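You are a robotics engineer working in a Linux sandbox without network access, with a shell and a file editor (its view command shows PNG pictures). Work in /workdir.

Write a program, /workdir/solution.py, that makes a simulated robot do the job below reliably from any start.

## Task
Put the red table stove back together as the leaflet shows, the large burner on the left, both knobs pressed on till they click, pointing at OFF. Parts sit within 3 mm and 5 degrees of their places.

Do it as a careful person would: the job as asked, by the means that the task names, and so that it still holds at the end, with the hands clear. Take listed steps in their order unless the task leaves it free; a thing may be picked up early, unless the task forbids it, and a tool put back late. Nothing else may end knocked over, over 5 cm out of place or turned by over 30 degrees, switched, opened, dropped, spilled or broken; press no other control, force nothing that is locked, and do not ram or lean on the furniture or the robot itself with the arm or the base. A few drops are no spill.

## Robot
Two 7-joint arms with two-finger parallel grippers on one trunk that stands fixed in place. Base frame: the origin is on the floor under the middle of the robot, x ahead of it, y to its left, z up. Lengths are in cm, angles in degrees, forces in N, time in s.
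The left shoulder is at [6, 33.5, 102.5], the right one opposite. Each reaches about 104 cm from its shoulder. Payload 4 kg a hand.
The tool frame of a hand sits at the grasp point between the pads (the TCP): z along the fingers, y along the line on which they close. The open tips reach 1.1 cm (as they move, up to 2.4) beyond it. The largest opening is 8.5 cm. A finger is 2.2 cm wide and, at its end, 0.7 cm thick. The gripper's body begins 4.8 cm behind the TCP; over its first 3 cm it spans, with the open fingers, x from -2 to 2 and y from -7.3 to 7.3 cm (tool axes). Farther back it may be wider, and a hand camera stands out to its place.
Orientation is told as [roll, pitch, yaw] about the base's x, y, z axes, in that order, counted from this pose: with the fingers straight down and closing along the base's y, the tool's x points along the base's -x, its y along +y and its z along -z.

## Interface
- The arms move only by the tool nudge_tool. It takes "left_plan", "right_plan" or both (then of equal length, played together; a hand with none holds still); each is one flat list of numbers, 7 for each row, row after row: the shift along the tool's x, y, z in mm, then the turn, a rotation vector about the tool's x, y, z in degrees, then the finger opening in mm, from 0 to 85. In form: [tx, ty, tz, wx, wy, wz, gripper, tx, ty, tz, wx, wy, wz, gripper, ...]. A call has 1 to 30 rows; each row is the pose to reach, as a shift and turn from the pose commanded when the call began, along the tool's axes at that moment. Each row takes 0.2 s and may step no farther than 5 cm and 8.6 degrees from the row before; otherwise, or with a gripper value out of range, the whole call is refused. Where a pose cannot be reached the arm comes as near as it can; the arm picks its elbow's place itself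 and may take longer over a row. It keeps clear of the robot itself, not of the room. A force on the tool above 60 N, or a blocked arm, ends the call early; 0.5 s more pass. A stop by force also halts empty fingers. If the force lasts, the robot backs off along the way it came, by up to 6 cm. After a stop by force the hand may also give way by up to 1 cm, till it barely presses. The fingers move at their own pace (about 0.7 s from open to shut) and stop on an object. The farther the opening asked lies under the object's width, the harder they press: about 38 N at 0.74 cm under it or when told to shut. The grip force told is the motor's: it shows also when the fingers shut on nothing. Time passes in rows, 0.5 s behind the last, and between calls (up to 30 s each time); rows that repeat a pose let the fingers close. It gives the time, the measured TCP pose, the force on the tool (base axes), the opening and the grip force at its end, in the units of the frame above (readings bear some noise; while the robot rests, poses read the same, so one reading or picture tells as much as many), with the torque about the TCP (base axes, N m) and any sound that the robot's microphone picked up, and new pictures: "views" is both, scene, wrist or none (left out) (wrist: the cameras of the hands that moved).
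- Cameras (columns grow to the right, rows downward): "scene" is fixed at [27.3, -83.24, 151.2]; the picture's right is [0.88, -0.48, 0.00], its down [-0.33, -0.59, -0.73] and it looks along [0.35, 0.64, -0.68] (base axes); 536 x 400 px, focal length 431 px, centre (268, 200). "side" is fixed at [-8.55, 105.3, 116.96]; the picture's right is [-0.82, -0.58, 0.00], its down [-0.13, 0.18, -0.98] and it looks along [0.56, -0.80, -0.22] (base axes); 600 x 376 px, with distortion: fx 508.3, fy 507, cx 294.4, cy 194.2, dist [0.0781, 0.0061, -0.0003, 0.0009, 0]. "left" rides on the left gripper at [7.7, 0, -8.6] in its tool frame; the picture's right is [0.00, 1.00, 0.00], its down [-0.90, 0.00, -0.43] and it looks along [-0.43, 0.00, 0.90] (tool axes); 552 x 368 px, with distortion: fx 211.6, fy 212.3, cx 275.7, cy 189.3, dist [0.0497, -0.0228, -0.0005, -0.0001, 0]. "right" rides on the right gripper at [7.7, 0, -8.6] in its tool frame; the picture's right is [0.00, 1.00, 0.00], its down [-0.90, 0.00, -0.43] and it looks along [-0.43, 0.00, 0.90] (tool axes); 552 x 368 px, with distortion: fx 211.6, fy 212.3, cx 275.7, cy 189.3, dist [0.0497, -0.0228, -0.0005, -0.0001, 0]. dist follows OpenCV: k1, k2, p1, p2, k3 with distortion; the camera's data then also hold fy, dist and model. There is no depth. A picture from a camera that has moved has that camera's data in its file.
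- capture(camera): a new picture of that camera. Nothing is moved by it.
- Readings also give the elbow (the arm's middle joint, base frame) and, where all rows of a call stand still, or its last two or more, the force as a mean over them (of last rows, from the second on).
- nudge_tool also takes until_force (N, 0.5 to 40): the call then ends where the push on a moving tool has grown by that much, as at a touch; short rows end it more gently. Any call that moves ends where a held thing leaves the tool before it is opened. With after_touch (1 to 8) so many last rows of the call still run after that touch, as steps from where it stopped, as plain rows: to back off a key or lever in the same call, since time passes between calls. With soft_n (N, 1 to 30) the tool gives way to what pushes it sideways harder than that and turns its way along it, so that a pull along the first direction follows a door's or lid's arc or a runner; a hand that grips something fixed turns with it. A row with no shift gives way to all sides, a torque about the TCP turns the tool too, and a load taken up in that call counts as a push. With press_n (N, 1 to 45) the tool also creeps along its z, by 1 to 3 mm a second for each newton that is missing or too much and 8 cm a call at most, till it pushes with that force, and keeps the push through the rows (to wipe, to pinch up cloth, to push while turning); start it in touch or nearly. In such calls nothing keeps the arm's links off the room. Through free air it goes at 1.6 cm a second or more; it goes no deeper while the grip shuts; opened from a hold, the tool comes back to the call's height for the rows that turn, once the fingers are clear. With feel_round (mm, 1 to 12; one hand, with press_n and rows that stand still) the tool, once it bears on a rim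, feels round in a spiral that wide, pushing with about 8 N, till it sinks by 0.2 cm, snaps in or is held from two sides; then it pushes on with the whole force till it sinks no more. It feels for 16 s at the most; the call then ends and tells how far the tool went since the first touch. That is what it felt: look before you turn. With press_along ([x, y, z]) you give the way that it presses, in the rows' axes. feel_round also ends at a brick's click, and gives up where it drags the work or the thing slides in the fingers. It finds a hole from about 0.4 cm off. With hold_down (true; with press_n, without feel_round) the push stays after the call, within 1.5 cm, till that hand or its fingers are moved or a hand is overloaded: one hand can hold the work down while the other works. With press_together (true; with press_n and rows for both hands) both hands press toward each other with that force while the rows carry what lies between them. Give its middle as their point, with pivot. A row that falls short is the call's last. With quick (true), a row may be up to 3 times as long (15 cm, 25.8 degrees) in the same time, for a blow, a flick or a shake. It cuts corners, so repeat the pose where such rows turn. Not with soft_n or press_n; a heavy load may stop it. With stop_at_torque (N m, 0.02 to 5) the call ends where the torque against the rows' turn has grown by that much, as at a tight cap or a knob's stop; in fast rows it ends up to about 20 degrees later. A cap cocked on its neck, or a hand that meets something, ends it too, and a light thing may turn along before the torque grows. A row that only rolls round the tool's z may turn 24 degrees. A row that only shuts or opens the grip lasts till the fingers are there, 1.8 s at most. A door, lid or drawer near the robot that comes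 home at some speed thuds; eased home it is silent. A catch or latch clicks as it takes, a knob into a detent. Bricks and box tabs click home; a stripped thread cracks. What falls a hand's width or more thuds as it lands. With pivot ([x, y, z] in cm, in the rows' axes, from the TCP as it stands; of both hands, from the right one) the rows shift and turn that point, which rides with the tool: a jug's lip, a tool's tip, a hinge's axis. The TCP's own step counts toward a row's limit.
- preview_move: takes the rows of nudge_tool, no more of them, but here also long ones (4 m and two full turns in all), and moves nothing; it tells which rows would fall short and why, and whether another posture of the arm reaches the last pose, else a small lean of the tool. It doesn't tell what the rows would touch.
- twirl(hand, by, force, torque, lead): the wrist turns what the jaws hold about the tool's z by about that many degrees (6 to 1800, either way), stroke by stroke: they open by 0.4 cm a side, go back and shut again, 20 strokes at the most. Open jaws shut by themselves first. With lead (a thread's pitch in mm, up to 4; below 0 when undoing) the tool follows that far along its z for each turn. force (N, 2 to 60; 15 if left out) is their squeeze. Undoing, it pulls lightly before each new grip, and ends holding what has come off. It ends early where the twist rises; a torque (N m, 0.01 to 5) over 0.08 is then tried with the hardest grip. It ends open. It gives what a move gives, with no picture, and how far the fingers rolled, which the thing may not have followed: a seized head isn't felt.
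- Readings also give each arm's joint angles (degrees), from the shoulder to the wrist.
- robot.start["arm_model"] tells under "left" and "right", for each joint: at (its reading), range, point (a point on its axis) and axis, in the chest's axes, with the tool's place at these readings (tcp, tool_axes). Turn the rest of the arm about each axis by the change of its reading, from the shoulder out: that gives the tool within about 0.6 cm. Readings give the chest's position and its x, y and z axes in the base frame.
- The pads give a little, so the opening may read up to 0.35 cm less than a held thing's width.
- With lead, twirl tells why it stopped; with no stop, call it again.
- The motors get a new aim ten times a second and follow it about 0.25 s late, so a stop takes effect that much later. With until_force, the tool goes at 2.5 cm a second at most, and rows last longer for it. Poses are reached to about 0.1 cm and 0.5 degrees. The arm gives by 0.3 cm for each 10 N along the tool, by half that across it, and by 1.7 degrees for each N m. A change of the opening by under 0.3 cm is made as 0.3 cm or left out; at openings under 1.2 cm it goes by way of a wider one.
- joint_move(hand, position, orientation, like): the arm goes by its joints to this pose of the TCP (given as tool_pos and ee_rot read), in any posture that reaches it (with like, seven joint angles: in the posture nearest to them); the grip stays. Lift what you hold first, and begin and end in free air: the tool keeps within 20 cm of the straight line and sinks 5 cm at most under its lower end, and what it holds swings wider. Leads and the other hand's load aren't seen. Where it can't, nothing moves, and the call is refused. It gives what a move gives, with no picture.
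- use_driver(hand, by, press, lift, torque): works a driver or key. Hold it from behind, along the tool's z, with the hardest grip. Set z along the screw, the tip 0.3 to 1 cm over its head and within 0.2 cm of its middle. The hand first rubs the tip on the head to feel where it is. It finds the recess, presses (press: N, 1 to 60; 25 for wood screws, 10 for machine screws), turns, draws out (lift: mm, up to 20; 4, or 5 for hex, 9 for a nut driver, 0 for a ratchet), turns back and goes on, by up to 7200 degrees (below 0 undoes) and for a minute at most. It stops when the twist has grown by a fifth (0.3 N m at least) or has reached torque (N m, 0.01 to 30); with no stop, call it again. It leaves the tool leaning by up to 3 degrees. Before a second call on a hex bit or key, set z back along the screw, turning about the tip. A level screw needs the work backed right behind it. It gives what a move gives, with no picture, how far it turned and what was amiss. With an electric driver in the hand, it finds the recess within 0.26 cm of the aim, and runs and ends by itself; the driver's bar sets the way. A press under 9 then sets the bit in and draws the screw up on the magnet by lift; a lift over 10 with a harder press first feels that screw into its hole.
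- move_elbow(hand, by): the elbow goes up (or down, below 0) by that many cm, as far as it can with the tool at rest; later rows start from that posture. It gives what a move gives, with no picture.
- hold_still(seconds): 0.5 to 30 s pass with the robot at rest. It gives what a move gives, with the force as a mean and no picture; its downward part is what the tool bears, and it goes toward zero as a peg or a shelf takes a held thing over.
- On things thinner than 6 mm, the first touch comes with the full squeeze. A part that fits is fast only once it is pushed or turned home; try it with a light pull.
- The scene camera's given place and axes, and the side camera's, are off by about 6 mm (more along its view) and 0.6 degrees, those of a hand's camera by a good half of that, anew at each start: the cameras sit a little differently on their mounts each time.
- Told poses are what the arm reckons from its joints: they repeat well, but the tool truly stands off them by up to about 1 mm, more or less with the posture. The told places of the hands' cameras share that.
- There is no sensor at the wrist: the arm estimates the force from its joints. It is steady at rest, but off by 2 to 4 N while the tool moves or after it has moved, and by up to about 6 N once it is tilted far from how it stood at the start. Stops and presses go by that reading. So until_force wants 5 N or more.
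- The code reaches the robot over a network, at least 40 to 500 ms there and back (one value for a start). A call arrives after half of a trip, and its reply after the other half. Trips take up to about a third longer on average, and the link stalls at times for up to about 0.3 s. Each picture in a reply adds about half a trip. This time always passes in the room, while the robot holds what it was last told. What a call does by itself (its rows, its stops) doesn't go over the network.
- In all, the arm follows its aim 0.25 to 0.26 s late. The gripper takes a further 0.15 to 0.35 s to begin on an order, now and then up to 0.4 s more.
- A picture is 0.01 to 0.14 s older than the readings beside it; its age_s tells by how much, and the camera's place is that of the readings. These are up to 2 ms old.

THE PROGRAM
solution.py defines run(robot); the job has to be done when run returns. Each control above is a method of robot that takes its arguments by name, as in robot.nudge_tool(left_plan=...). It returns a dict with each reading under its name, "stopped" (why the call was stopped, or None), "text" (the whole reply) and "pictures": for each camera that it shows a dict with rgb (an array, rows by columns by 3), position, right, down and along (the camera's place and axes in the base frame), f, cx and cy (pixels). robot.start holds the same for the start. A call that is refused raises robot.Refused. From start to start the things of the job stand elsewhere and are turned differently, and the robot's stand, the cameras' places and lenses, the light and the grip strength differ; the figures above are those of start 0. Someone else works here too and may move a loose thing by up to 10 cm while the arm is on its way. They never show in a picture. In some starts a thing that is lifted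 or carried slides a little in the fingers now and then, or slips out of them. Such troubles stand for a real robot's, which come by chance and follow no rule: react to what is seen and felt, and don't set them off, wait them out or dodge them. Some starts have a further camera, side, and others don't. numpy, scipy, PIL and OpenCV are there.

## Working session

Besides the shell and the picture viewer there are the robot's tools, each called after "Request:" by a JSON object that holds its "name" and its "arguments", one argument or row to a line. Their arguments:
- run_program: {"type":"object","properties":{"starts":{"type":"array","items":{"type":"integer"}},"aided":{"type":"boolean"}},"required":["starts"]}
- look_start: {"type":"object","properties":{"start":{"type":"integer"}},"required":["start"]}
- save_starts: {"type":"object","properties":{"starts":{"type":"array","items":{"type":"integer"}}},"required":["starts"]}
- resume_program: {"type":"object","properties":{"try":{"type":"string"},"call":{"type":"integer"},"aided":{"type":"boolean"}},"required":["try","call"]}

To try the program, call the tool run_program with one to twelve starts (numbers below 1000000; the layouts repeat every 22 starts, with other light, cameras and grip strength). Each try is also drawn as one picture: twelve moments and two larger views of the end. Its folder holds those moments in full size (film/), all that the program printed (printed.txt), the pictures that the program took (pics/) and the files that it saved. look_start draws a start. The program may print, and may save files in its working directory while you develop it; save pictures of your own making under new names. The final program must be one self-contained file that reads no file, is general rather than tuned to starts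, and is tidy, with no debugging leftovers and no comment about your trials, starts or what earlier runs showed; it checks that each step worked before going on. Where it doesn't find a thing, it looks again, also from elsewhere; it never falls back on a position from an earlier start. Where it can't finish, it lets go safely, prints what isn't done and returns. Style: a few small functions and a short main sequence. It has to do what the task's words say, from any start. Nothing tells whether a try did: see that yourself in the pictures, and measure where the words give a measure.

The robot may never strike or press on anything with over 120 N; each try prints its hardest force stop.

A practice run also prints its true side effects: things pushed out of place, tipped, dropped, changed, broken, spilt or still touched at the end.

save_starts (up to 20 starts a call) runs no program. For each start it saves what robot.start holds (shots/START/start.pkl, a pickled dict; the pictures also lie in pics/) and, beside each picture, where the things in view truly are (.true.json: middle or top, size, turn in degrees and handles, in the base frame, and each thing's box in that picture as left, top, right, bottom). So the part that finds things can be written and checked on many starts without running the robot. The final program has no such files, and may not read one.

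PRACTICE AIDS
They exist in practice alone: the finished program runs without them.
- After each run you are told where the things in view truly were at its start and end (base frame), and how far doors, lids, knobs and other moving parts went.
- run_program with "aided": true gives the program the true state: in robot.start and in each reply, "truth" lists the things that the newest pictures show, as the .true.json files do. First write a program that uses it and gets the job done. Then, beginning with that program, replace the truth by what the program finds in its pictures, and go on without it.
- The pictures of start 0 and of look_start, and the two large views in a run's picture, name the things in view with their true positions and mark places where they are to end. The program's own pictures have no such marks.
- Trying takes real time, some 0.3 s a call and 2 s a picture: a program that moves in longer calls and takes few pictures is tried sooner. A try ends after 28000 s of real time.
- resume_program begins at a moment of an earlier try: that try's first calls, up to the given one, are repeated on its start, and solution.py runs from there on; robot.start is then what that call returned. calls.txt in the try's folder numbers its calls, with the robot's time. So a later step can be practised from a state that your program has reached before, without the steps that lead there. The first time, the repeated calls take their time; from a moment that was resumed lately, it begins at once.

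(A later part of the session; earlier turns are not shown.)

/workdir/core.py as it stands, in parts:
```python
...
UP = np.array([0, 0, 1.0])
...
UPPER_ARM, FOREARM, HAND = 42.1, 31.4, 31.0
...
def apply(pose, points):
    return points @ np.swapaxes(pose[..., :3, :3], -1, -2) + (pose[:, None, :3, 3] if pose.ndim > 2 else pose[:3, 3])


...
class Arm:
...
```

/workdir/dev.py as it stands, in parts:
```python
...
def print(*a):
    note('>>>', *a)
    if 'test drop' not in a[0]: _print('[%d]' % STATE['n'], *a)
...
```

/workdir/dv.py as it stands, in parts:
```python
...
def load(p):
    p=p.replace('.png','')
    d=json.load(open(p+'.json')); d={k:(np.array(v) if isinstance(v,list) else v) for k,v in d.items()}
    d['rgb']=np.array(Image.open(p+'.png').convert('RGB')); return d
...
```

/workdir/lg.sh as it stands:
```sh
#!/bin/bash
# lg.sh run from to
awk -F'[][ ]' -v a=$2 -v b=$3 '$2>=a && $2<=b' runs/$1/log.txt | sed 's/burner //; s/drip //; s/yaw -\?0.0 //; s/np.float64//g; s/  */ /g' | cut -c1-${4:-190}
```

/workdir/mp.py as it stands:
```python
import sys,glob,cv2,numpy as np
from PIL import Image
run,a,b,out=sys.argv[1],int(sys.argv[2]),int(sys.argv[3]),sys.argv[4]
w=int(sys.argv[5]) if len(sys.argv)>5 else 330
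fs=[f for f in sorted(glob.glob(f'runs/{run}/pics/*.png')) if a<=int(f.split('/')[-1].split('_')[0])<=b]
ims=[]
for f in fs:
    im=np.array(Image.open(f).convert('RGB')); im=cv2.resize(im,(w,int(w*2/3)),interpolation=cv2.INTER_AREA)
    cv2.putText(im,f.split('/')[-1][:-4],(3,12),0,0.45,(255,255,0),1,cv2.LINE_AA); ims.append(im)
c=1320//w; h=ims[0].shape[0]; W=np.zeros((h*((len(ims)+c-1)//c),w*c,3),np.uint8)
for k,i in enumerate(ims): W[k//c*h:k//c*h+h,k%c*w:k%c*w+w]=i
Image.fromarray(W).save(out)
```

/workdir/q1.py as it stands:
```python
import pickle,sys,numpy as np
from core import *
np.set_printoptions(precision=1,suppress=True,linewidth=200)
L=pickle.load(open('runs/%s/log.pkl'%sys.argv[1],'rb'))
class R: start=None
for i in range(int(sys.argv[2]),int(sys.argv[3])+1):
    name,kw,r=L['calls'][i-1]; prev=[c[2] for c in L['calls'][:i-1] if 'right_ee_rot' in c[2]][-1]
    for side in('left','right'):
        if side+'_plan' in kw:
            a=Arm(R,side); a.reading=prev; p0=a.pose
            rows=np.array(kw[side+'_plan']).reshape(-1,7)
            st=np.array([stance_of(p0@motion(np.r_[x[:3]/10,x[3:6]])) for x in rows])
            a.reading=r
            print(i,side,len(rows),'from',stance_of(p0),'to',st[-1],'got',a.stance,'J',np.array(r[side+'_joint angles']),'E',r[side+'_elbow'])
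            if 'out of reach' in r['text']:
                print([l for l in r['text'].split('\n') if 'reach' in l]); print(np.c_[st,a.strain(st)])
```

View /workdir/tmp/a.png

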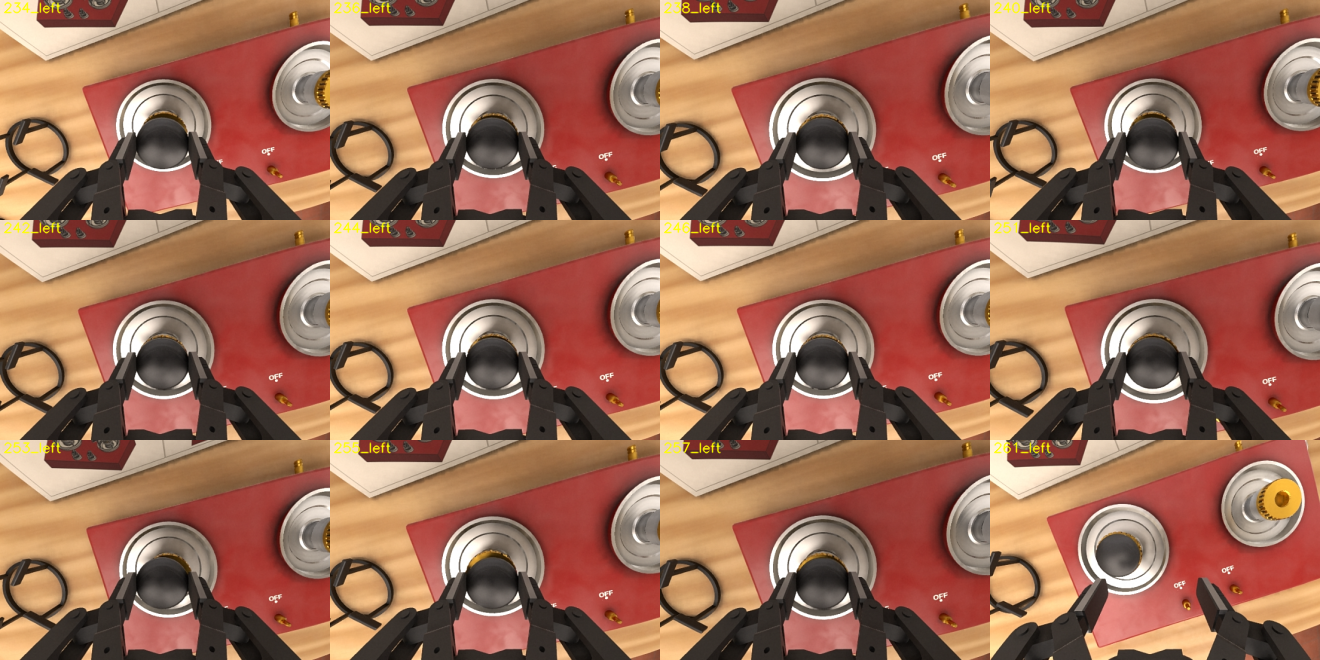

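```bash
cd /workdir; ls runs/031_start4003/pics | grep png | awk -F_ '$1>=378 && $1<=405' | tr '\n' ' '; sed -n 384,390p runs/031_start4003/calls.txt | cut -c1-200; python3 mp.py 031_start4003 384 392 tmp/b.png 660; ./lg.sh 031_start4003 395 440 | grep -v "stops so far"
```

```text
383_left.png 385_left.png 387_left.png 389_left.png 391_left.png 394_left.png 396_left.png 398_left.png 400_left.png 405_left.png 384 822.0 s capture
385 825.8 s nudge_tool
386 826.1 s capture
387 828.1 s nudge_tool
388 829.7 s nudge_tool
389 832.0 s nudge_tool
390 833.8 s nudge_tool
[398 845s] search 10s large pan support D err [ 0.04 -0.09 0.06] yaw 0.3 lean 0.0/0 [58.34 36.81 76.76]
[402 862s] fit is_home large cap v137 sc 0.57 sh 0.93 col 0.9 mv [-0.07 0.04 -0.04] err [-0. -0.01 -0.03] lean 0.0/0 
[402 862s] PLAN large pan support cost 9 left tilt 15 h 54->-45 roll 0 0.2s
[404 865s] fit aim_at rim v139 sc 0.78 sh 1.00 col 0.9 mv [ 0.04 -0.17 0. ] 
[404 865s] aim [ 0.01 -0.04 0. ]
[406 870s] fit measure_part large pan support v140 sc 0.55 sh 0.89 col 0.8 mv [-0.09 0.03 0. ] err [-0.05 -0.06 0.06] yaw 0.2 lean 0.0/0 
[411 879s] fit in_hand large pan support v141 sc 0.52 sh 0.92 col 0.9 mv [0.03 0. 0.04] err [-0.09 -0.01 0.06] yaw 0.4 lean 0.1/0 
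[414 889s] fit in_hand large pan support v142 sc 0.55 sh 0.91 col 1.0 mv [-0. 0.07 0.06] err [ 0.04 -0. 0.08] yaw -0.1 lean 0.1/0 
[416 892s] fit in_hand large pan support v143 sc 0.49 sh 0.83 col 1.0 mv [-0.01 0.04 0.07] err [-0.06 0.03 0.07] yaw -0.1 lean 0.3/0 
[418 896s] fit in_hand large pan support v144 sc 0.38 sh 0.81 col 1.0 mv [-0.04 0.05 0.09] err [-0.09 -0.03 0.09] yaw -0.1 lean 0.2/0 
[424 905s] fit is_home large pan support v145 sc 0.47 sh 0.92 col 0.9 mv [ 0.04 -0.03 0.01] err [-0.01 -0.02 0.07] lean 0.1/0 
[424 905s] PLAN small cap cost 0 right tilt 15 h 15->15 roll 0 0.5s
[427 913s] fit measure_part small cap v147 sc 0.46 sh 0.90 col 0.9 mv [0.07 0.04 0. ] err [-0.05 0.08 0.01] lean 0.0/0 
[432 922s] fit in_hand small cap v148 sc 0.62 sh 0.94 col 0.9 mv [-0. 0.08 -0. ] err [-0.13 0.12 -0. ] lean 0.2/0 
[435 930s] KNOCKED small cap
[435 930s] PLAN small pan support cost 7 right tilt 15 h 29->45 roll 0 0.3s
[437 932s] fit aim_at rim v149 sc 0.78 sh 1.00 col 0.9 mv [0.09 0.04 0. ] 
[437 932s] aim [0.08 0.03 0. ]
[439 935s] fit measure_part small pan support v150 sc 0.58 sh 0.94 col 1.0 mv [-0.12 0. 0. ] err [-0.15 0.11 0.06] yaw -0.7 lean 0.0/0 
```

View /workdir/tmp/b.png

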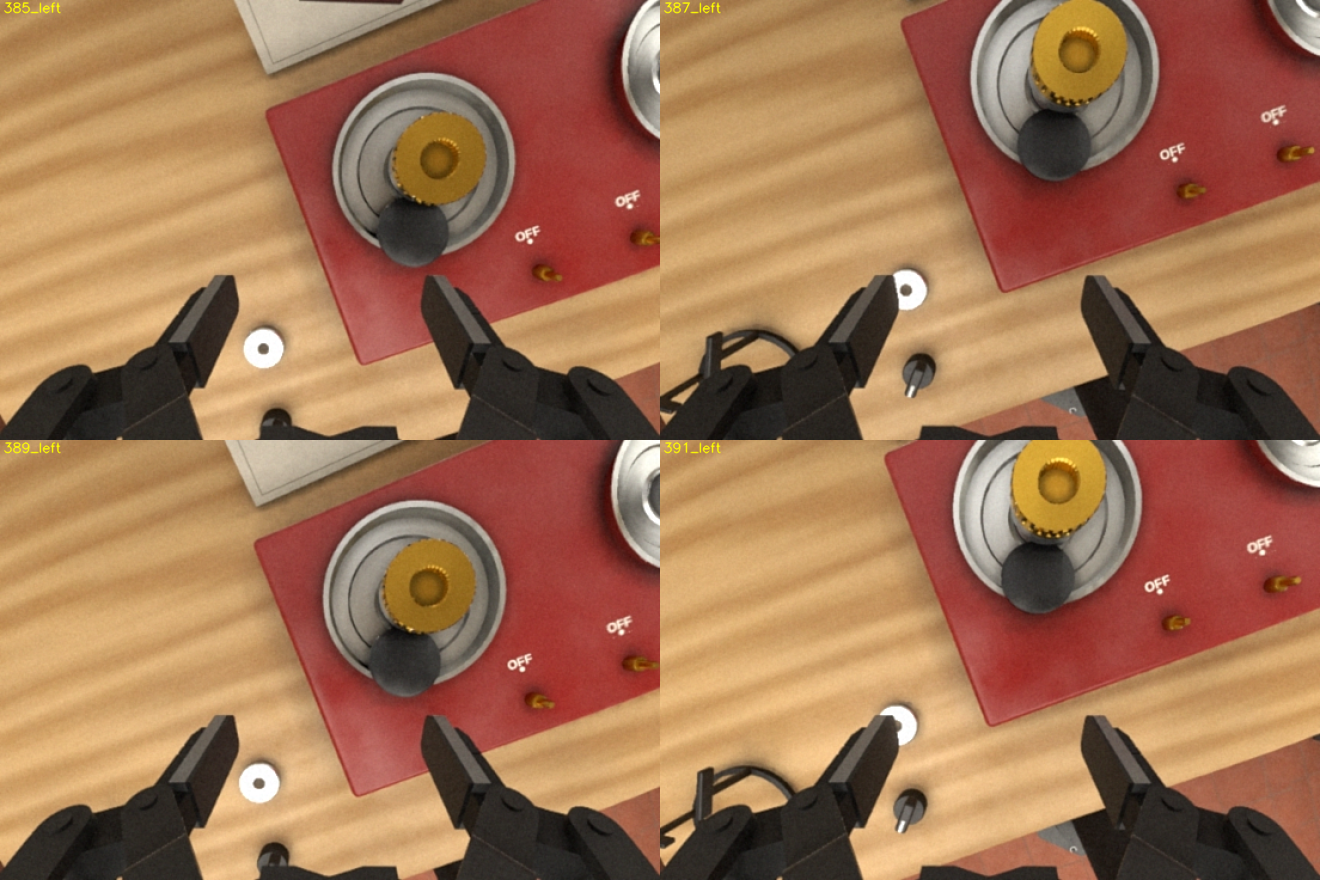

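```bash
cd /workdir; ls runs/031_start4003/pics | grep png | sed -n 132,146p | tr '\n' ' '; cat runs/031_start4003/pics/385_left.json | head -30 | tr -d '\n '; echo; python3 - <<'E'
import pickle,numpy as np,glob,json
L=pickle.load(open('runs/031_start4003/log.pkl','rb'))
fs=sorted(glob.glob('runs/031_start4003/pics/*.json'))
for v in range(128,138):
    V=L['views'][v]
    m=[f for f in fs if np.allclose(json.load(open(f)).get('position',[0,0,0]),V['position'],atol=0.02)]
    print(v,V['call'],m,[ (t['centre'],t['yaw'],t['tilt']) for t in V['truth'] if 'large pan' in t['name']])
E
```

```text
425_left.png 427_left.png 429_left.png 432_left.png 434_left.png 442_left.png 444_left.png 446_left.png 448_left.png 450_left.png 452_left.png 455_left.png 460_left.png 463_left.png 465_left.png {"position":[76.55,12.79,101.02],"right":[-0.3493,-0.937,-0.0067],"down":[-0.9331,0.3471,0.0938],"along":[-0.0856,0.0391,-0.9956],"f":211.6,"cx":275.7,"cy":189.3,"fy":212.3,"dist":[0.0497,-0.0228,-0.0005,-0.0001,0],"model":"radial","age_s":0.082}
128 376 ['runs/031_start4003/pics/423_left.json'] [([60.8, 44.0, 76.7], 15.0, 0)]
129 378 ['runs/031_start4003/pics/425_left.json'] [([60.8, 44.0, 76.7], 15.0, 0)]
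130 380 ['runs/031_start4003/pics/427_left.json'] [([60.8, 44.0, 76.7], 15.0, 0)]
131 382 ['runs/031_start4003/pics/429_left.json'] [([60.8, 44.0, 76.7], 15.0, 0)]
132 384 ['runs/031_start4003/pics/432_left.json'] [([60.8, 44.0, 76.7], 15.0, 0)]
133 386 ['runs/031_start4003/pics/434_left.json'] [([60.8, 44.0, 76.7], 15.0, 0)]
134 394 ['runs/031_start4003/pics/442_left.json'] [([58.3, 36.9, 76.7], 9.0, 0)]
135 396 ['runs/031_start4003/pics/444_left.json'] [([58.3, 36.9, 76.7], 9.0, 0)]
136 398 ['runs/031_start4003/pics/446_left.json'] [([58.3, 36.9, 76.7], 9.0, 0)]
137 400 ['runs/031_start4003/pics/448_left.json'] [([58.3, 36.9, 76.7], 9.0, 0)]
```

```bash
cd /workdir; python3 mp.py 031_start4003 434 446 tmp/b.png 660; cat runs/031_start4003/printed.txt | head; ls runs/031_start4003; grep -rn "moved\|someone\|Someone" runs/031_start4003/*.txt | head -5 | cut -c1-300
```

```text
[292] large pan support: the large burner cap has come off; putting it back first
[304] large burner cap: setting the large pan support upright on the table first
[314] large burner cap: the hand does not get there; looking again
[331] large burner cap: it slipped out of the fingers; looking again
[387] large pan support: stopped in row 4 (left hand): the force on the tool passed its limit at 60 N (the readings are from after the stop); the commanded pose is now the measured one; looking again
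[466] small pan support: the small burner cap has come off; putting it back first
[478] small burner cap: setting the small pan support upright on the table first
[554] The stove is together.
calls.txt
film
film.png
live.txt
log.pkl
log.txt
pics
printed.txt
solution.py
state_100.pkl
state_124.pkl
state_146.pkl
state_169.pkl
state_192.pkl
state_214.pkl
state_244.pkl
state_278.pkl
state_28.pkl
state_292.pkl
state_320.pkl
state_335.pkl
state_372.pkl
state_391.pkl
state_424.pkl
state_452.pkl
state_466.pkl
state_491.pkl
state_518.pkl
state_74.pkl
```

View /workdir/tmp/b.png

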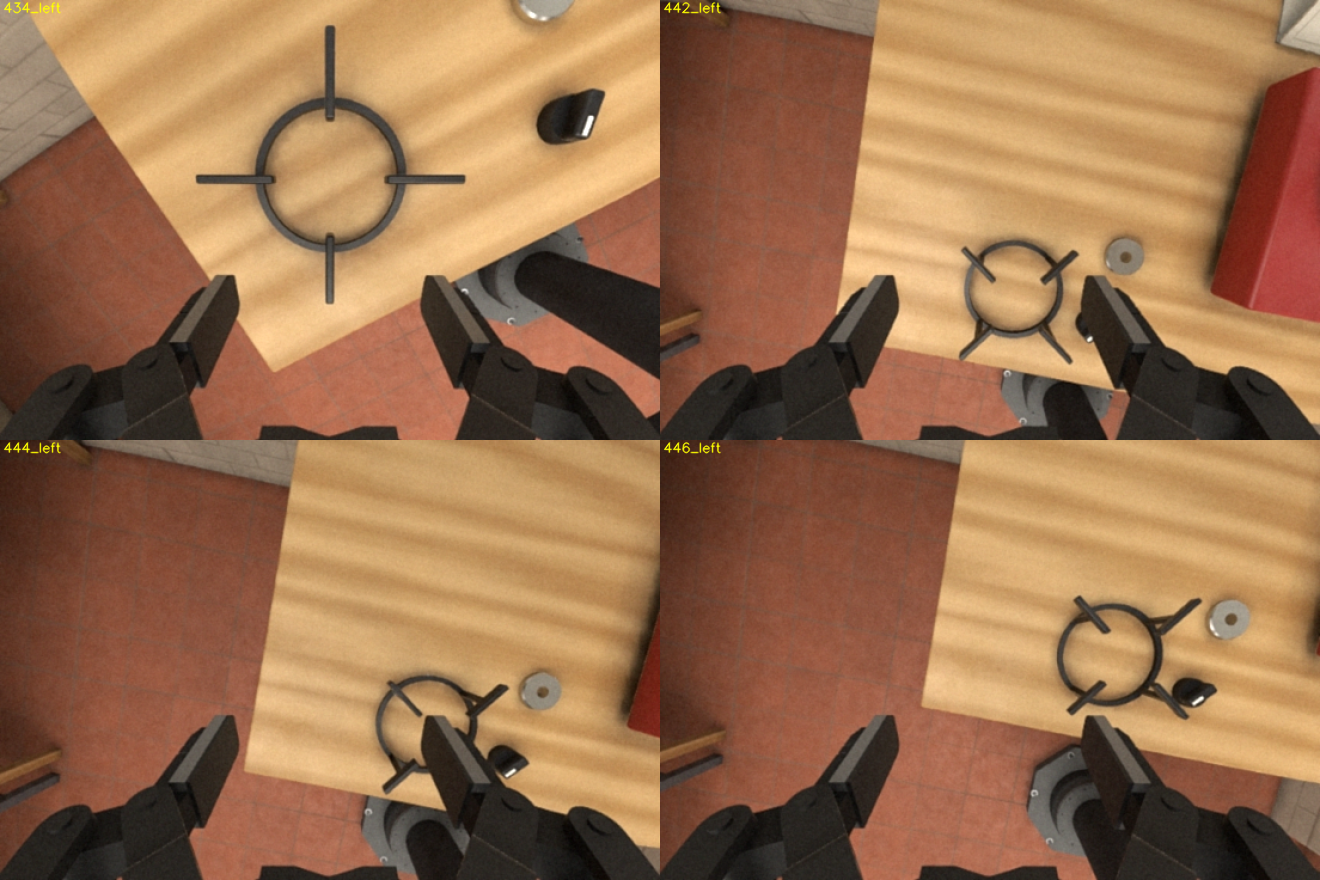

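```bash
cd /workdir; cat q12.py | head -40; cat > q13.py <<'E'
import pickle,glob,numpy as np,collections
from numpy.linalg import norm
np.set_printoptions(precision=2,suppress=True,linewidth=200)
S=collections.defaultdict(list)
for f in sorted(glob.glob('runs/02[3-9]_*/log.pkl')+glob.glob('runs/03*/log.pkl')):
    try: L=pickle.load(open(f,'rb'))
    except Exception as e: continue
    st=[t for V in L['views'] for t in V['truth'] if t['name']=='red table stove']
    if not st: continue
    c=np.array(st[0]['centre'][:2]); goals=collections.defaultdict(dict)
    for F in L['fits']:
        if F['who']!='is_home' or not F['ok']: continue
        n=F['name']; size=n.split()[0]
        if size not in('large','small'): continue
        axis=c+[2.8,10.5 if size=='large' else -10.5]
        if 'ring' in n or 'cup' in n: goals[size][n]=F['guess'][:2,3]
        T=[t for t in L['views'][F['views'][-1]]['truth'] if t['name']==n]
        if not T or not goals[size]: continue
        t=np.array(T[0]['centre'][:2]); ref=np.mean(list(goals[size].values()),axis=0)
        S[n.split()[-1]].append((norm(t-axis),norm(F['pose'][:2,3]-ref),norm(F['pose'][:2,3]-F['guess'][:2,3]),norm(F['pose'][:2,3]-t),norm(ref-axis),norm(F['pose'][:2,3]-axis),f))
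for k,v in S.items():
    a=np.array([x[:6] for x in v]); print(k,len(a),'cols: true off, fit-ref, fit-goal, fit-truth, ref-axis, fit-axis'); print(np.percentile(a,[50,90,97,100],axis=0))
    for x in v:
        if x[0]>0.19 or x[1]>0.19: print('   ',np.array(x[:6]),x[6])
E
python3 q13.py
```

```text
import pickle,glob,numpy as np,collections,re
from core import *
np.set_printoptions(precision=2,suppress=True,linewidth=200)
KINDS={k.name:k for k in dict.fromkeys(s.kind for s in leaflet_steps())}
E=collections.defaultdict(list)
for d in sorted(glob.glob('runs/02[3489]_*')+glob.glob('runs/03[1-9]_*')):
    try: L=pickle.load(open(d+'/log.pkl','rb'))
    except Exception as e: continue
    for f in L['fits']:
        if f['name'] not in KINDS or not f['ok'] or f['who']!='in_hand': continue
        k=KINDS[f['name']]; v=L['views'][f['views'][-1]]; mid=apply(f['pose'],UP*k.height/2); key=k.name.split()[-1]
        c=[t for t in v['truth'] if k.name in t['name'] and not(k.name=='knob' and 'bezel' in t['name'])]
        if not c: continue
        t=min(c,key=lambda t:norm(t['centre']-mid)); err=mid-t['centre']
        if t['tilt']>10 or norm(err)>1: continue
        pin=f['pivot'][:3,3]; rise=(apply(f['pose']@inv(f['guess']),pin)-pin)[2]; sight=mid-v['position']
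        E[key].append((err,rise,sight/-sight[2]))
def show(n,e): e=np.array(e); xy=norm(e[:,:2],axis=1); print('   %-12s xy rms %.3f'%(n,np.sqrt((xy**2).mean())),np.percentile(xy,[90,97,100]),'z rms %.3f'%np.sqrt((e[:,2]**2).mean()),np.percentile(e[:,2],[0,1,50,99,100]))
for k,v in E.items():
    print(k,len(v),'rise',np.percentile([x[1] for x in v],[0,1,10,50,90,99,100]),'true rise',np.percentile([x[1]-x[0][2] for x in v],[0,1,10,50,90,99,100]))
    show('as is',[x[0] for x in v])
    for th in (0.05,0.0): show('clamp %.2f'%th,[e+s*max(r-th,0) for e,r,s in v])
ring 86 cols: true off, fit-ref, fit-goal, fit-truth, ref-axis, fit-axis
[[0.1  0.07 0.07 0.09 0.07 0.11]
 [0.14 0.12 0.12 0.15 0.14 0.18]
 [0.14 0.17 0.17 0.19 0.18 0.2 ]
 [0.14 0.2  0.2  0.2  0.26 0.24]]
    [0.1  0.2  0.2  0.07 0.04 0.17] runs/029_start3005/log.pkl
    [0.14 0.19 0.19 0.15 0.04 0.16] runs/031_start612/log.pkl
cup 97 cols: true off, fit-ref, fit-goal, fit-truth, ref-axis, fit-axis
[[0.1  0.05 0.05 0.09 0.08 0.09]
 [0.14 0.09 0.09 0.14 0.14 0.16]
 [0.14 0.12 0.13 0.17 0.17 0.19]
 [0.14 0.21 0.29 0.19 0.2  0.2 ]]
    [0.1  0.21 0.2  0.1  0.02 0.2 ] runs/023_start316/log.pkl
    [0.1  0.19 0.16 0.08 0.04 0.15] runs/028_start502/log.pkl
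crown 105 cols: true off, fit-ref, fit-goal, fit-truth, ref-axis, fit-axis
[[0.1  0.07 0.05 0.08 0.08 0.1 ]
 [0.14 0.14 0.12 0.16 0.14 0.18]
 [0.14 0.18 0.18 0.19 0.17 0.23]
 [0.22 0.29 0.2  0.23 0.2  0.28]]
    [0.14 0.24 0.04 0.16 0.02 0.22] runs/023_start316/log.pkl
    [0.1  0.29 0.11 0.18 0.01 0.28] runs/029_start2004/log.pkl
    [0.   0.22 0.12 0.17 0.05 0.17] runs/029_start3005/log.pkl
    [0.22 0.18 0.19 0.07 0.03 0.19] runs/031_start4003/log.pkl
    [0.22 0.17 0.18 0.08 0.03 0.18] runs/031_start4003/log.pkl
cap 93 cols: true off, fit-ref, fit-goal, fit-truth, ref-axis, fit-axis
[[0.1  0.09 0.05 0.08 0.07 0.1 ]
 [0.14 0.16 0.12 0.14 0.13 0.2 ]
 [0.21 0.21 0.17 0.2  0.18 0.25]
 [0.32 0.32 0.26 0.22 0.2  0.32]]
    [0.1  0.21 0.05 0.09 0.02 0.19] runs/023_start316/log.pkl
    [0.22 0.2  0.1  0.07 0.08 0.28] runs/024_start320/log.pkl
    [0.2  0.17 0.05 0.22 0.19 0.1 ] runs/024_start321/log.pkl
    [0.2  0.32 0.26 0.11 0.01 0.31] runs/029_start2004/log.pkl
    [0.1  0.21 0.04 0.07 0.05 0.17] runs/029_start3005/log.pkl
    [0.22 0.2  0.1  0.03 0.04 0.24] runs/031_start607/log.pkl
    [0.32 0.24 0.26 0.04 0.08 0.32] runs/031_start614/log.pkl
support 79 cols: true off, fit-ref, fit-goal, fit-truth, ref-axis, fit-axis
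[[0.1  0.09 0.08 0.08 0.07 0.12]
 [0.2  0.18 0.17 0.16 0.13 0.2 ]
 [0.22 0.22 0.22 0.19 0.17 0.27]
 [0.32 0.36 0.32 0.22 0.2  0.32]]
    [0.1  0.2  0.23 0.09 0.02 0.18] runs/023_start316/log.pkl
    [0.22 0.18 0.08 0.05 0.08 0.22] runs/024_start322/log.pkl
    [0.2  0.01 0.13 0.18 0.01 0.02] runs/029_start2004/log.pkl
    [0.2  0.2  0.2  0.01 0.05 0.19] runs/029_start3002/log.pkl
    [0.22 0.36 0.11 0.17 0.05 0.32] runs/029_start3005/log.pkl
    [0.22 0.24 0.19 0.09 0.1  0.3 ] runs/029_start3006/log.pkl
    [0.22 0.21 0.2  0.05 0.08 0.28] runs/029_start3006/log.pkl
    [0.32 0.21 0.22 0.21 0.1  0.12] runs/029_start3007/log.pkl
    [0.2  0.22 0.32 0.02 0.04 0.19] runs/029_start3008/log.pkl
    [0.22 0.18 0.16 0.06 0.09 0.19] runs/031_start613/log.pkl
```

```bash
cd /workdir; python3 q12.py
```

```text
ring 402 rise [-0.22 -0.16 -0.08 -0.02  0.03  0.08  0.13] true rise [-0.2  -0.13 -0.07 -0.01  0.06  0.13  0.2 ]
   as is        xy rms 0.116 [0.16 0.21 0.38] z rms 0.062 [-0.21 -0.19 -0.02  0.11  0.16]
   clamp 0.05   xy rms 0.116 [0.16 0.21 0.38] z rms 0.061 [-0.21 -0.19 -0.02  0.11  0.13]
   clamp 0.00   xy rms 0.120 [0.17 0.23 0.38] z rms 0.062 [-0.21 -0.19 -0.02  0.09  0.13]
cup 397 rise [-0.89 -0.08 -0.04 -0.01  0.03  0.11  0.33] true rise [-1.03 -0.09 -0.06 -0.01  0.05  0.24  0.48]
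   as is        xy rms 0.098 [0.15 0.18 0.23] z rms 0.051 [-0.32 -0.13  0.    0.11  0.13]
   clamp 0.05   xy rms 0.100 [0.15 0.18 0.24] z rms 0.057 [-0.43 -0.19  0.    0.1   0.13]
   clamp 0.00   xy rms 0.101 [0.15 0.18 0.25] z rms 0.057 [-0.48 -0.24 -0.    0.07  0.13]
crown 398 rise [-0.06 -0.04 -0.01  0.02  0.06  0.11  0.14] true rise [-0.13 -0.09 -0.05  0.    0.05  0.08  0.16]
   as is        xy rms 0.099 [0.15 0.18 0.25] z rms 0.051 [-0.14 -0.06  0.02  0.14  0.22]
   clamp 0.05   xy rms 0.099 [0.15 0.18 0.25] z rms 0.047 [-0.14 -0.06  0.02  0.12  0.18]
   clamp 0.00   xy rms 0.100 [0.15 0.19 0.25] z rms 0.041 [-0.16 -0.08 -0.01  0.08  0.13]
cap 408 rise [-0.1  -0.08 -0.05 -0.02  0.03  0.12  0.15] true rise [-0.2  -0.13 -0.06 -0.    0.04  0.1   0.17]
   as is        xy rms 0.107 [0.16 0.19 0.27] z rms 0.063 [-0.21 -0.11 -0.02  0.19  0.22]
   clamp 0.05   xy rms 0.106 [0.16 0.19 0.25] z rms 0.057 [-0.21 -0.11 -0.02  0.14  0.17]
   clamp 0.00   xy rms 0.105 [0.16 0.19 0.24] z rms 0.052 [-0.21 -0.12 -0.02  0.11  0.15]
support 370 rise [-0.78 -0.05  0.01  0.07  0.18  0.35  0.38] true rise [-0.93 -0.21 -0.09 -0.02  0.04  0.11  0.23]
   as is        xy rms 0.103 [0.15 0.2  0.29] z rms 0.138 [-0.04 -0.02  0.08  0.4   0.44]
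   clamp 0.05   xy rms 0.102 [0.15 0.19 0.29] z rms 0.085 [-0.18 -0.06  0.06  0.22  0.35]
   clamp 0.00   xy rms 0.101 [0.15 0.19 0.28] z rms 0.061 [-0.23 -0.11  0.02  0.17  0.3 ]
bezel 341 rise [-0.13 -0.1  -0.05 -0.02  0.02  0.1   0.14] true rise [-0.15 -0.09 -0.05 -0.    0.05  0.1   0.14]
   as is        xy rms 0.103 [0.16 0.19 0.3 ] z rms 0.061 [-0.18 -0.14 -0.02  0.12  0.15]
   clamp 0.05   xy rms 0.103 [0.15 0.19 0.3 ] z rms 0.059 [-0.18 -0.14 -0.02  0.11  0.12]
   clamp 0.00   xy rms 0.102 [0.15 0.19 0.3 ] z rms 0.056 [-0.18 -0.14 -0.03  0.07  0.12]
knob 362 rise [-0.14 -0.11 -0.05  0.    0.03  0.07  0.08] true rise [-0.57 -0.47 -0.06 -0.01  0.05  0.14  0.27]
   as is        xy rms 0.097 [0.15 0.19 0.24] z rms 0.098 [-0.27 -0.16  0.01  0.45  0.53]
   clamp 0.05   xy rms 0.098 [0.15 0.19 0.24] z rms 0.097 [-0.27 -0.16  0.01  0.44  0.53]
   clamp 0.00   xy rms 0.099 [0.15 0.19 0.24] z rms 0.095 [-0.27 -0.16 -0.    0.43  0.53]
```

```bash
cd /workdir; python3 q1.py 031_start604 136 147; ./lg.sh 031_start604 120 150 260
```

```text
136 right 17 from [ 65.9 -26.6  84.1  14.9  24.9  10.6] to [ 65.6 -25.4  77.3  14.8  24.9  10.2] got [ 65.6 -25.5  77.2  14.9  25.1   9.9] J [-13.5  49.5 -20.2  98.8  -4.8  11.9  20.2] E [36.79, -41.0, 130.01]
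137 right 3 from [ 65.6 -25.5  77.2  14.9  25.1   9.9] to [ 65.6 -25.5  77.2  14.9  25.1   9.9] got [ 65.6 -25.5  77.3  14.9  25.1   9.9] J [-13.5  49.4 -20.2  98.9  -4.8  11.8  20.2] E [36.79, -41.0, 130.01]
138 right 6 from [ 65.6 -25.5  77.3  14.9  25.1   9.9] to [ 65.6 -25.5  78.5  14.9  25.1   9.9] got [ 65.6 -25.5  78.5  14.9  25.1   9.9] J [-13.6  47.9 -20.2  98.8  -4.9  13.3  19.9] E [36.1, -40.9, 130.8]
140 right 28 from [ 65.6 -25.5  78.5  14.9  25.1   9.9] to [ 55.7 -26.4  78.6 100.   56.1  -0.3] got [ 55.8 -26.3  78.6  99.9  56.3  -0.1] J [-47.7  85.7 -67.5  76.2  18.6  65.9  99.7] E [33.5, -64.6, 106.18]
141 right 12 from [ 55.8 -26.3  78.6  99.9  56.3  -0.1] to [ 55.5 -27.9  76.7 100.   56.1  -0.3] got [ 55.4 -27.9  76.7 100.   56.1  -0.6] J [-49.   87.3 -66.6  75.3  19.7  66.5 102. ] E [32.9, -65.3, 104.99]
142 right 3 from [ 55.4 -27.9  76.7 100.   56.1  -0.6] to [ 55.4 -27.9  76.7 100.   56.1  -0.6] got [ 55.4 -27.9  76.7 100.   56.1  -0.6] J [-49.   87.3 -66.6  75.3  19.7  66.5 102. ] E [32.9, -65.3, 104.99]
143 right 6 from [ 55.4 -27.9  76.7 100.   56.1  -0.6] to [ 55.4 -27.9  79.2 100.   56.1  -0.6] got [ 55.4 -27.9  79.2 100.   56.1  -0.6] J [-49.3  85.  -67.6  76.1  18.4  67.4 100.7] E [32.61, -65.41, 106.81]
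144 right 21 from [ 55.4 -27.9  79.2 100.   56.1  -0.6] to [ 56.  -46.1 104.  -10.   20.    0. ] got [ 55.5 -30.   82.5  86.   51.5   0.1] J [-56.4  76.1 -66.5  89.   16.6  52.7  90.4] E [27.7, -67.41, 113.2]
145 right 3 from [ 55.5 -30.   82.5  86.   51.5   0.1] to [ 55.5 -30.   82.5  86.   51.5   0.1] got [ 55.6 -30.   82.5  86.   51.5   0.1] J [-56.4  76.1 -66.5  89.   16.6  52.7  90.4] E [27.69, -67.39, 113.1]
146 right 7 from [ 55.6 -30.   82.5  86.   51.5   0.1] to [ 55.6 -30.   89.5  86.   51.5   0.1] got [ 55.5 -30.   89.5  85.9  51.5   0. ] J [-57.4  69.6 -70.4  88.2  12.8  57.5  87.3] E [26.29, -66.61, 117.71]
147 right 16 from [ 55.5 -30.   89.5  85.9  51.5   0. ] to [ 44.6 -24.6  86.    7.8  12.    0. ] got [ 44.6 -24.6  86.    8.   11.7   0.1] J [ 13.   20.7   0.4 123.7   1.7  24.   -6.1] E [20.61, -30.2, 141.8]
[124 236s] fit in_hand small cup v49 sc 0.58 sh 0.95 col 0.9 mv [-0.02 0.01 -0.04] err [-0.03 -0.03 -0.03] lean 0.8/1 
[125 239s] text {} ['stopped in row 9 (right hand): the held thing left the tool; the commanded pose is now the meas']
[125 239s] >>> small cup: it slipped out of the fingers; looking again
[133 249s] search 18s small cup D err [-0.1 -0.15 0.11] lean 45.0/42 [ 65.9 -25.05 75.71]
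[133 249s] >>> small cup: setting the small burner cup upright on the table first
[133 249s] PLAN small cup cost 135 right tilt 69 h 19->19 roll 0 2.9s
[139 281s] fit in_hand small cup v53 sc 0.48 sh 0.83 col 0.8 mv [-0.01 -0.06 -0.07] err [-0.12 -0.11 0.01] lean 44.0/42 
[144 296s] text {} ['the right upper arm leant on something, up to 20 N', 'stops so far: 1', 'stopped in row 6 (right hand): the arm was blocked; the commanded pose is now the measured one']
[144 296s] >>> small cup: stopped in row 6 (right hand): the arm was blocked; the commanded pose is now the measured one; looking again
[145 298s] text {} ['the right upper arm leant on something, up to 4 N', 'stops so far: 1']
[146 300s] text {} ['the right upper arm leant on something, up to 7 N', 'stops so far: 1']
[147 304s] text {} ['stops so far: 1']
[149 306s] text {} ['stops so far: 1']
```

```bash
cd /workdir; cat > q14.py <<'E'
import pickle,glob,numpy as np
np.set_printoptions(precision=1,suppress=True,linewidth=200)
R=[]
for f in sorted(glob.glob('runs/0[23]*/log.pkl')):
    try: L=pickle.load(open(f,'rb'))
    except Exception: continue
    st=[t for V in L['views'] for t in V['truth'] if t['name']=='red table stove']
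    c=st[0]['centre'] if st else None
    best={}
    for i,(n,kw,r) in enumerate(L['calls']):
        if 'right_elbow' not in r: continue
        if 'blocked' in r['text'] or 'leant' in r['text'] or 'touch' in r['text'] and 'arm' in r['text']:
            print('BLOCK',f,i+1,c,[k for k in kw],r['left_elbow'],r['right_elbow'],[l[:150] for l in r['text'].split('\n') if 'block' in l or 'arm' in l][:1])
        for s,g in(('left',1),('right',-1)):
            y=r[s+'_elbow'][1]*g
            if y>best.get(s,(0,))[0]: best[s]=(y,i+1,r[s+'_elbow'])
    R.append((f,c,best))
for s in('left','right'):
    print(s)
    for f,c,b in sorted([x for x in R if s in x[2]],key=lambda x:-x[2][s][0])[:10]: print('  ',f,c,b[s])
E
python3 q14.py | cut -c1-330
```

```text
BLOCK runs/022_start303/log.pkl 418 [74.0, -5.0, 77.9] ['left_plan'] [30.8, 8.3, 125.78] [15.7, -43.49, 142.02] ['stopped in row 4 (left hand): the arm was blocked (hand on something outside); the commanded pose is now the measured one']
BLOCK runs/024_start1016/log.pkl 204 [74.0, -15.0, 77.9] ['right_plan', 'until_force'] [15.9, 23.81, 142.29] [30.31, -1.51, 88.68] ['right hand out of reach, approached as far as the arm can: row 5 (row 5: joint 4 at its end (1 is at the shoulder); short by 0.6 cm and 0.0 degrees)']
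BLOCK runs/024_start1016/log.pkl 205 [74.0, -15.0, 77.9] ['right_plan'] [15.9, 23.81, 142.29] [30.41, -1.61, 88.7] ['the right forearm leant on something, up to 14 N']
BLOCK runs/024_start1016/log.pkl 206 [74.0, -15.0, 77.9] ['right_plan'] [15.69, 24.09, 142.49] [35.99, -5.81, 91.0] ['the right forearm leant on something, up to 13 N']
BLOCK runs/031_start604/log.pkl 144 [74.0, 0.0, 77.9] ['right_plan'] [16.5, 37.53, 143.01] [27.7, -67.41, 113.2] ['the right upper arm leant on something, up to 20 N']
BLOCK runs/031_start604/log.pkl 145 [74.0, 0.0, 77.9] ['right_plan'] [16.5, 37.53, 143.01] [27.69, -67.39, 113.1] ['the right upper arm leant on something, up to 4 N']
BLOCK runs/031_start604/log.pkl 146 [74.0, 0.0, 77.9] ['right_plan'] [16.5, 37.53, 143.01] [26.29, -66.61, 117.71] ['the right upper arm leant on something, up to 7 N']
left
   runs/029_start2001/log.pkl [74.0, -5.0, 77.9] (67.19, 366, [30.4, 67.19, 104.4])
   runs/024_start1006/log.pkl [74.0, 5.0, 77.9] (66.91, 245, [30.33, 66.91, 96.61])
   runs/022_start303/log.pkl [74.0, -5.0, 77.9] (66.41, 241, [31.6, 66.41, 100.7])
   runs/029_start2004/log.pkl [74.0, -10.0, 77.9] (65.42, 445, [32.8, 65.42, 102.69])
   runs/022_start305/log.pkl [74.0, -10.0, 77.9] (64.51, 603, [31.79, 64.51, 113.1])
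   runs/029_start3005/log.pkl [74.0, -5.0, 77.9] (64.0, 429, [21.09, 64.0, 126.51])
   runs/022_start306/log.pkl [74.0, -5.0, 77.9] (62.3, 276, [30.31, 62.3, 120.52])
   runs/024_start1016/log.pkl [74.0, -15.0, 77.9] (60.3, 122, [36.7, 60.3, 93.18])
   runs/028_start1011/log.pkl [74.0, -5.0, 77.9] (60.1, 189, [28.8, 60.1, 125.2])
   runs/028_start1036/log.pkl [74.0, -10.0, 77.9] (59.29, 74, [38.79, 59.29, 100.6])
right
   runs/029_start2002/log.pkl [74.0, -10.0, 77.9] (73.7, 500, [15.41, -73.7, 97.21])
   runs/029_start3006/log.pkl [74.0, -5.0, 77.9] (70.3, 115, [25.3, -70.3, 104.3])
   runs/028_start502/log.pkl [74.0, -15.0, 77.9] (69.18, 395, [23.49, -69.18, 115.01])
   runs/024_start1016/log.pkl [74.0, -15.0, 77.9] (68.0, 315, [25.52, -68.0, 115.31])
   runs/031_start604/log.pkl [74.0, 0.0, 77.9] (67.41, 144, [27.7, -67.41, 113.2])
   runs/031_start612/log.pkl [74.0, -15.0, 77.9] (66.89, 368, [25.99, -66.89, 117.32])
   runs/022_start303/log.pkl [74.0, -5.0, 77.9] (66.22, 321, [30.4, -66.22, 93.89])
   runs/022_start305/log.pkl [74.0, -10.0, 77.9] (65.5, 329, [30.7, -65.5, 92.4])
   runs/022_start306/log.pkl [74.0, -5.0, 77.9] (64.81, 199, [33.19, -64.81, 107.3])
   runs/029_start3001/log.pkl [74.0, -15.0, 77.9] (62.92, 95, [21.59, -62.92, 127.71])
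```

```bash
cd /workdir; cat > q15.py <<'E'
import pickle,glob,numpy as np
from core import *
np.set_printoptions(precision=1,suppress=True,linewidth=200)
class R: start=None
rows=[]
for f in sorted(glob.glob('runs/02[3-9]*/log.pkl')+glob.glob('runs/03*/log.pkl')):
    try: L=pickle.load(open(f,'rb'))
    except Exception: continue
    st=[t for V in L['views'] for t in V['truth'] if t['name']=='red table stove']
    if not st: continue
    sy=st[0]['centre'][1]; a=Arm(R,'right'); last=None
    for i,(n,kw,r) in enumerate(L['calls']):
        if 'right_plan' not in kw: continue
        a.reading=r; s=a.stance; e=r['right_elbow']
        if e[1]-sy<-56 and (last is None or i-last>25):
            grp=[(L['calls'][j][2]['right_elbow'][1],j) for j in range(i,min(i+25,len(L['calls']))) if 'right_elbow' in L['calls'][j][2]]
            j=min(grp)[1]; a.reading=L['calls'][j][2]; s=a.stance; w=apply(a.pose,-HAND*UP)
            print(f[5:-8],j+1,'sy',sy,'elbow rel %.0f'%(min(grp)[0]-sy),'stance',s,'wrist',w,'w %.1f'%a.width,L['calls'][j][0]); last=i
E
python3 q15.py
```

```text
023_start302 360 sy 5.0 elbow rel -58 stance [ 68.5 -51.3  81.8  34.9  15.1   0. ] wrist [ 61.9 -55.9 111.7] w 8.5 nudge_tool
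024_start1000 146 sy 0.0 elbow rel -60 stance [ 66.3 -25.7  82.   75.4  44.3 -11.5] wrist [ 56.6 -45.5 103.8] w 1.5 nudge_tool
024_start1001 77 sy 0.0 elbow rel -56 stance [ 55.9 -20.9 100.9  58.8  73.2  40.1] wrist [ 45.4 -49.2 107.7] w 7.0 nudge_tool
029_start2002 499 sy -10.0 elbow rel -63 stance [ 55.1 -31.5  75.9  60.1  68.7   0. ] wrist [ 40.7 -56.6  87.2] w 4.9 nudge_tool
029_start3006 115 sy -5.0 elbow rel -65 stance [ 61.6 -30.7  81.9  76.5  55.4 -12. ] wrist [ 52.1 -54.7  99.1] w 1.5 nudge_tool
029_start3008 633 sy 5.0 elbow rel -63 stance [ 69.1 -52.2  81.5  44.   15.    0.1] wrist [ 63.3 -57.8 111.5] w 8.5 nudge_tool
031_start604 144 sy 0.0 elbow rel -67 stance [ 55.5 -30.   82.5  86.   51.5   0.1] wrist [ 53.9 -54.2 101.7] w 5.8 nudge_tool
031_start604 186 sy 0.0 elbow rel -64 stance [ 55.2 -24.8  77.7  79.9  45.2  -0.1] wrist [ 51.3 -46.5  99.5] w 4.4 nudge_tool
```

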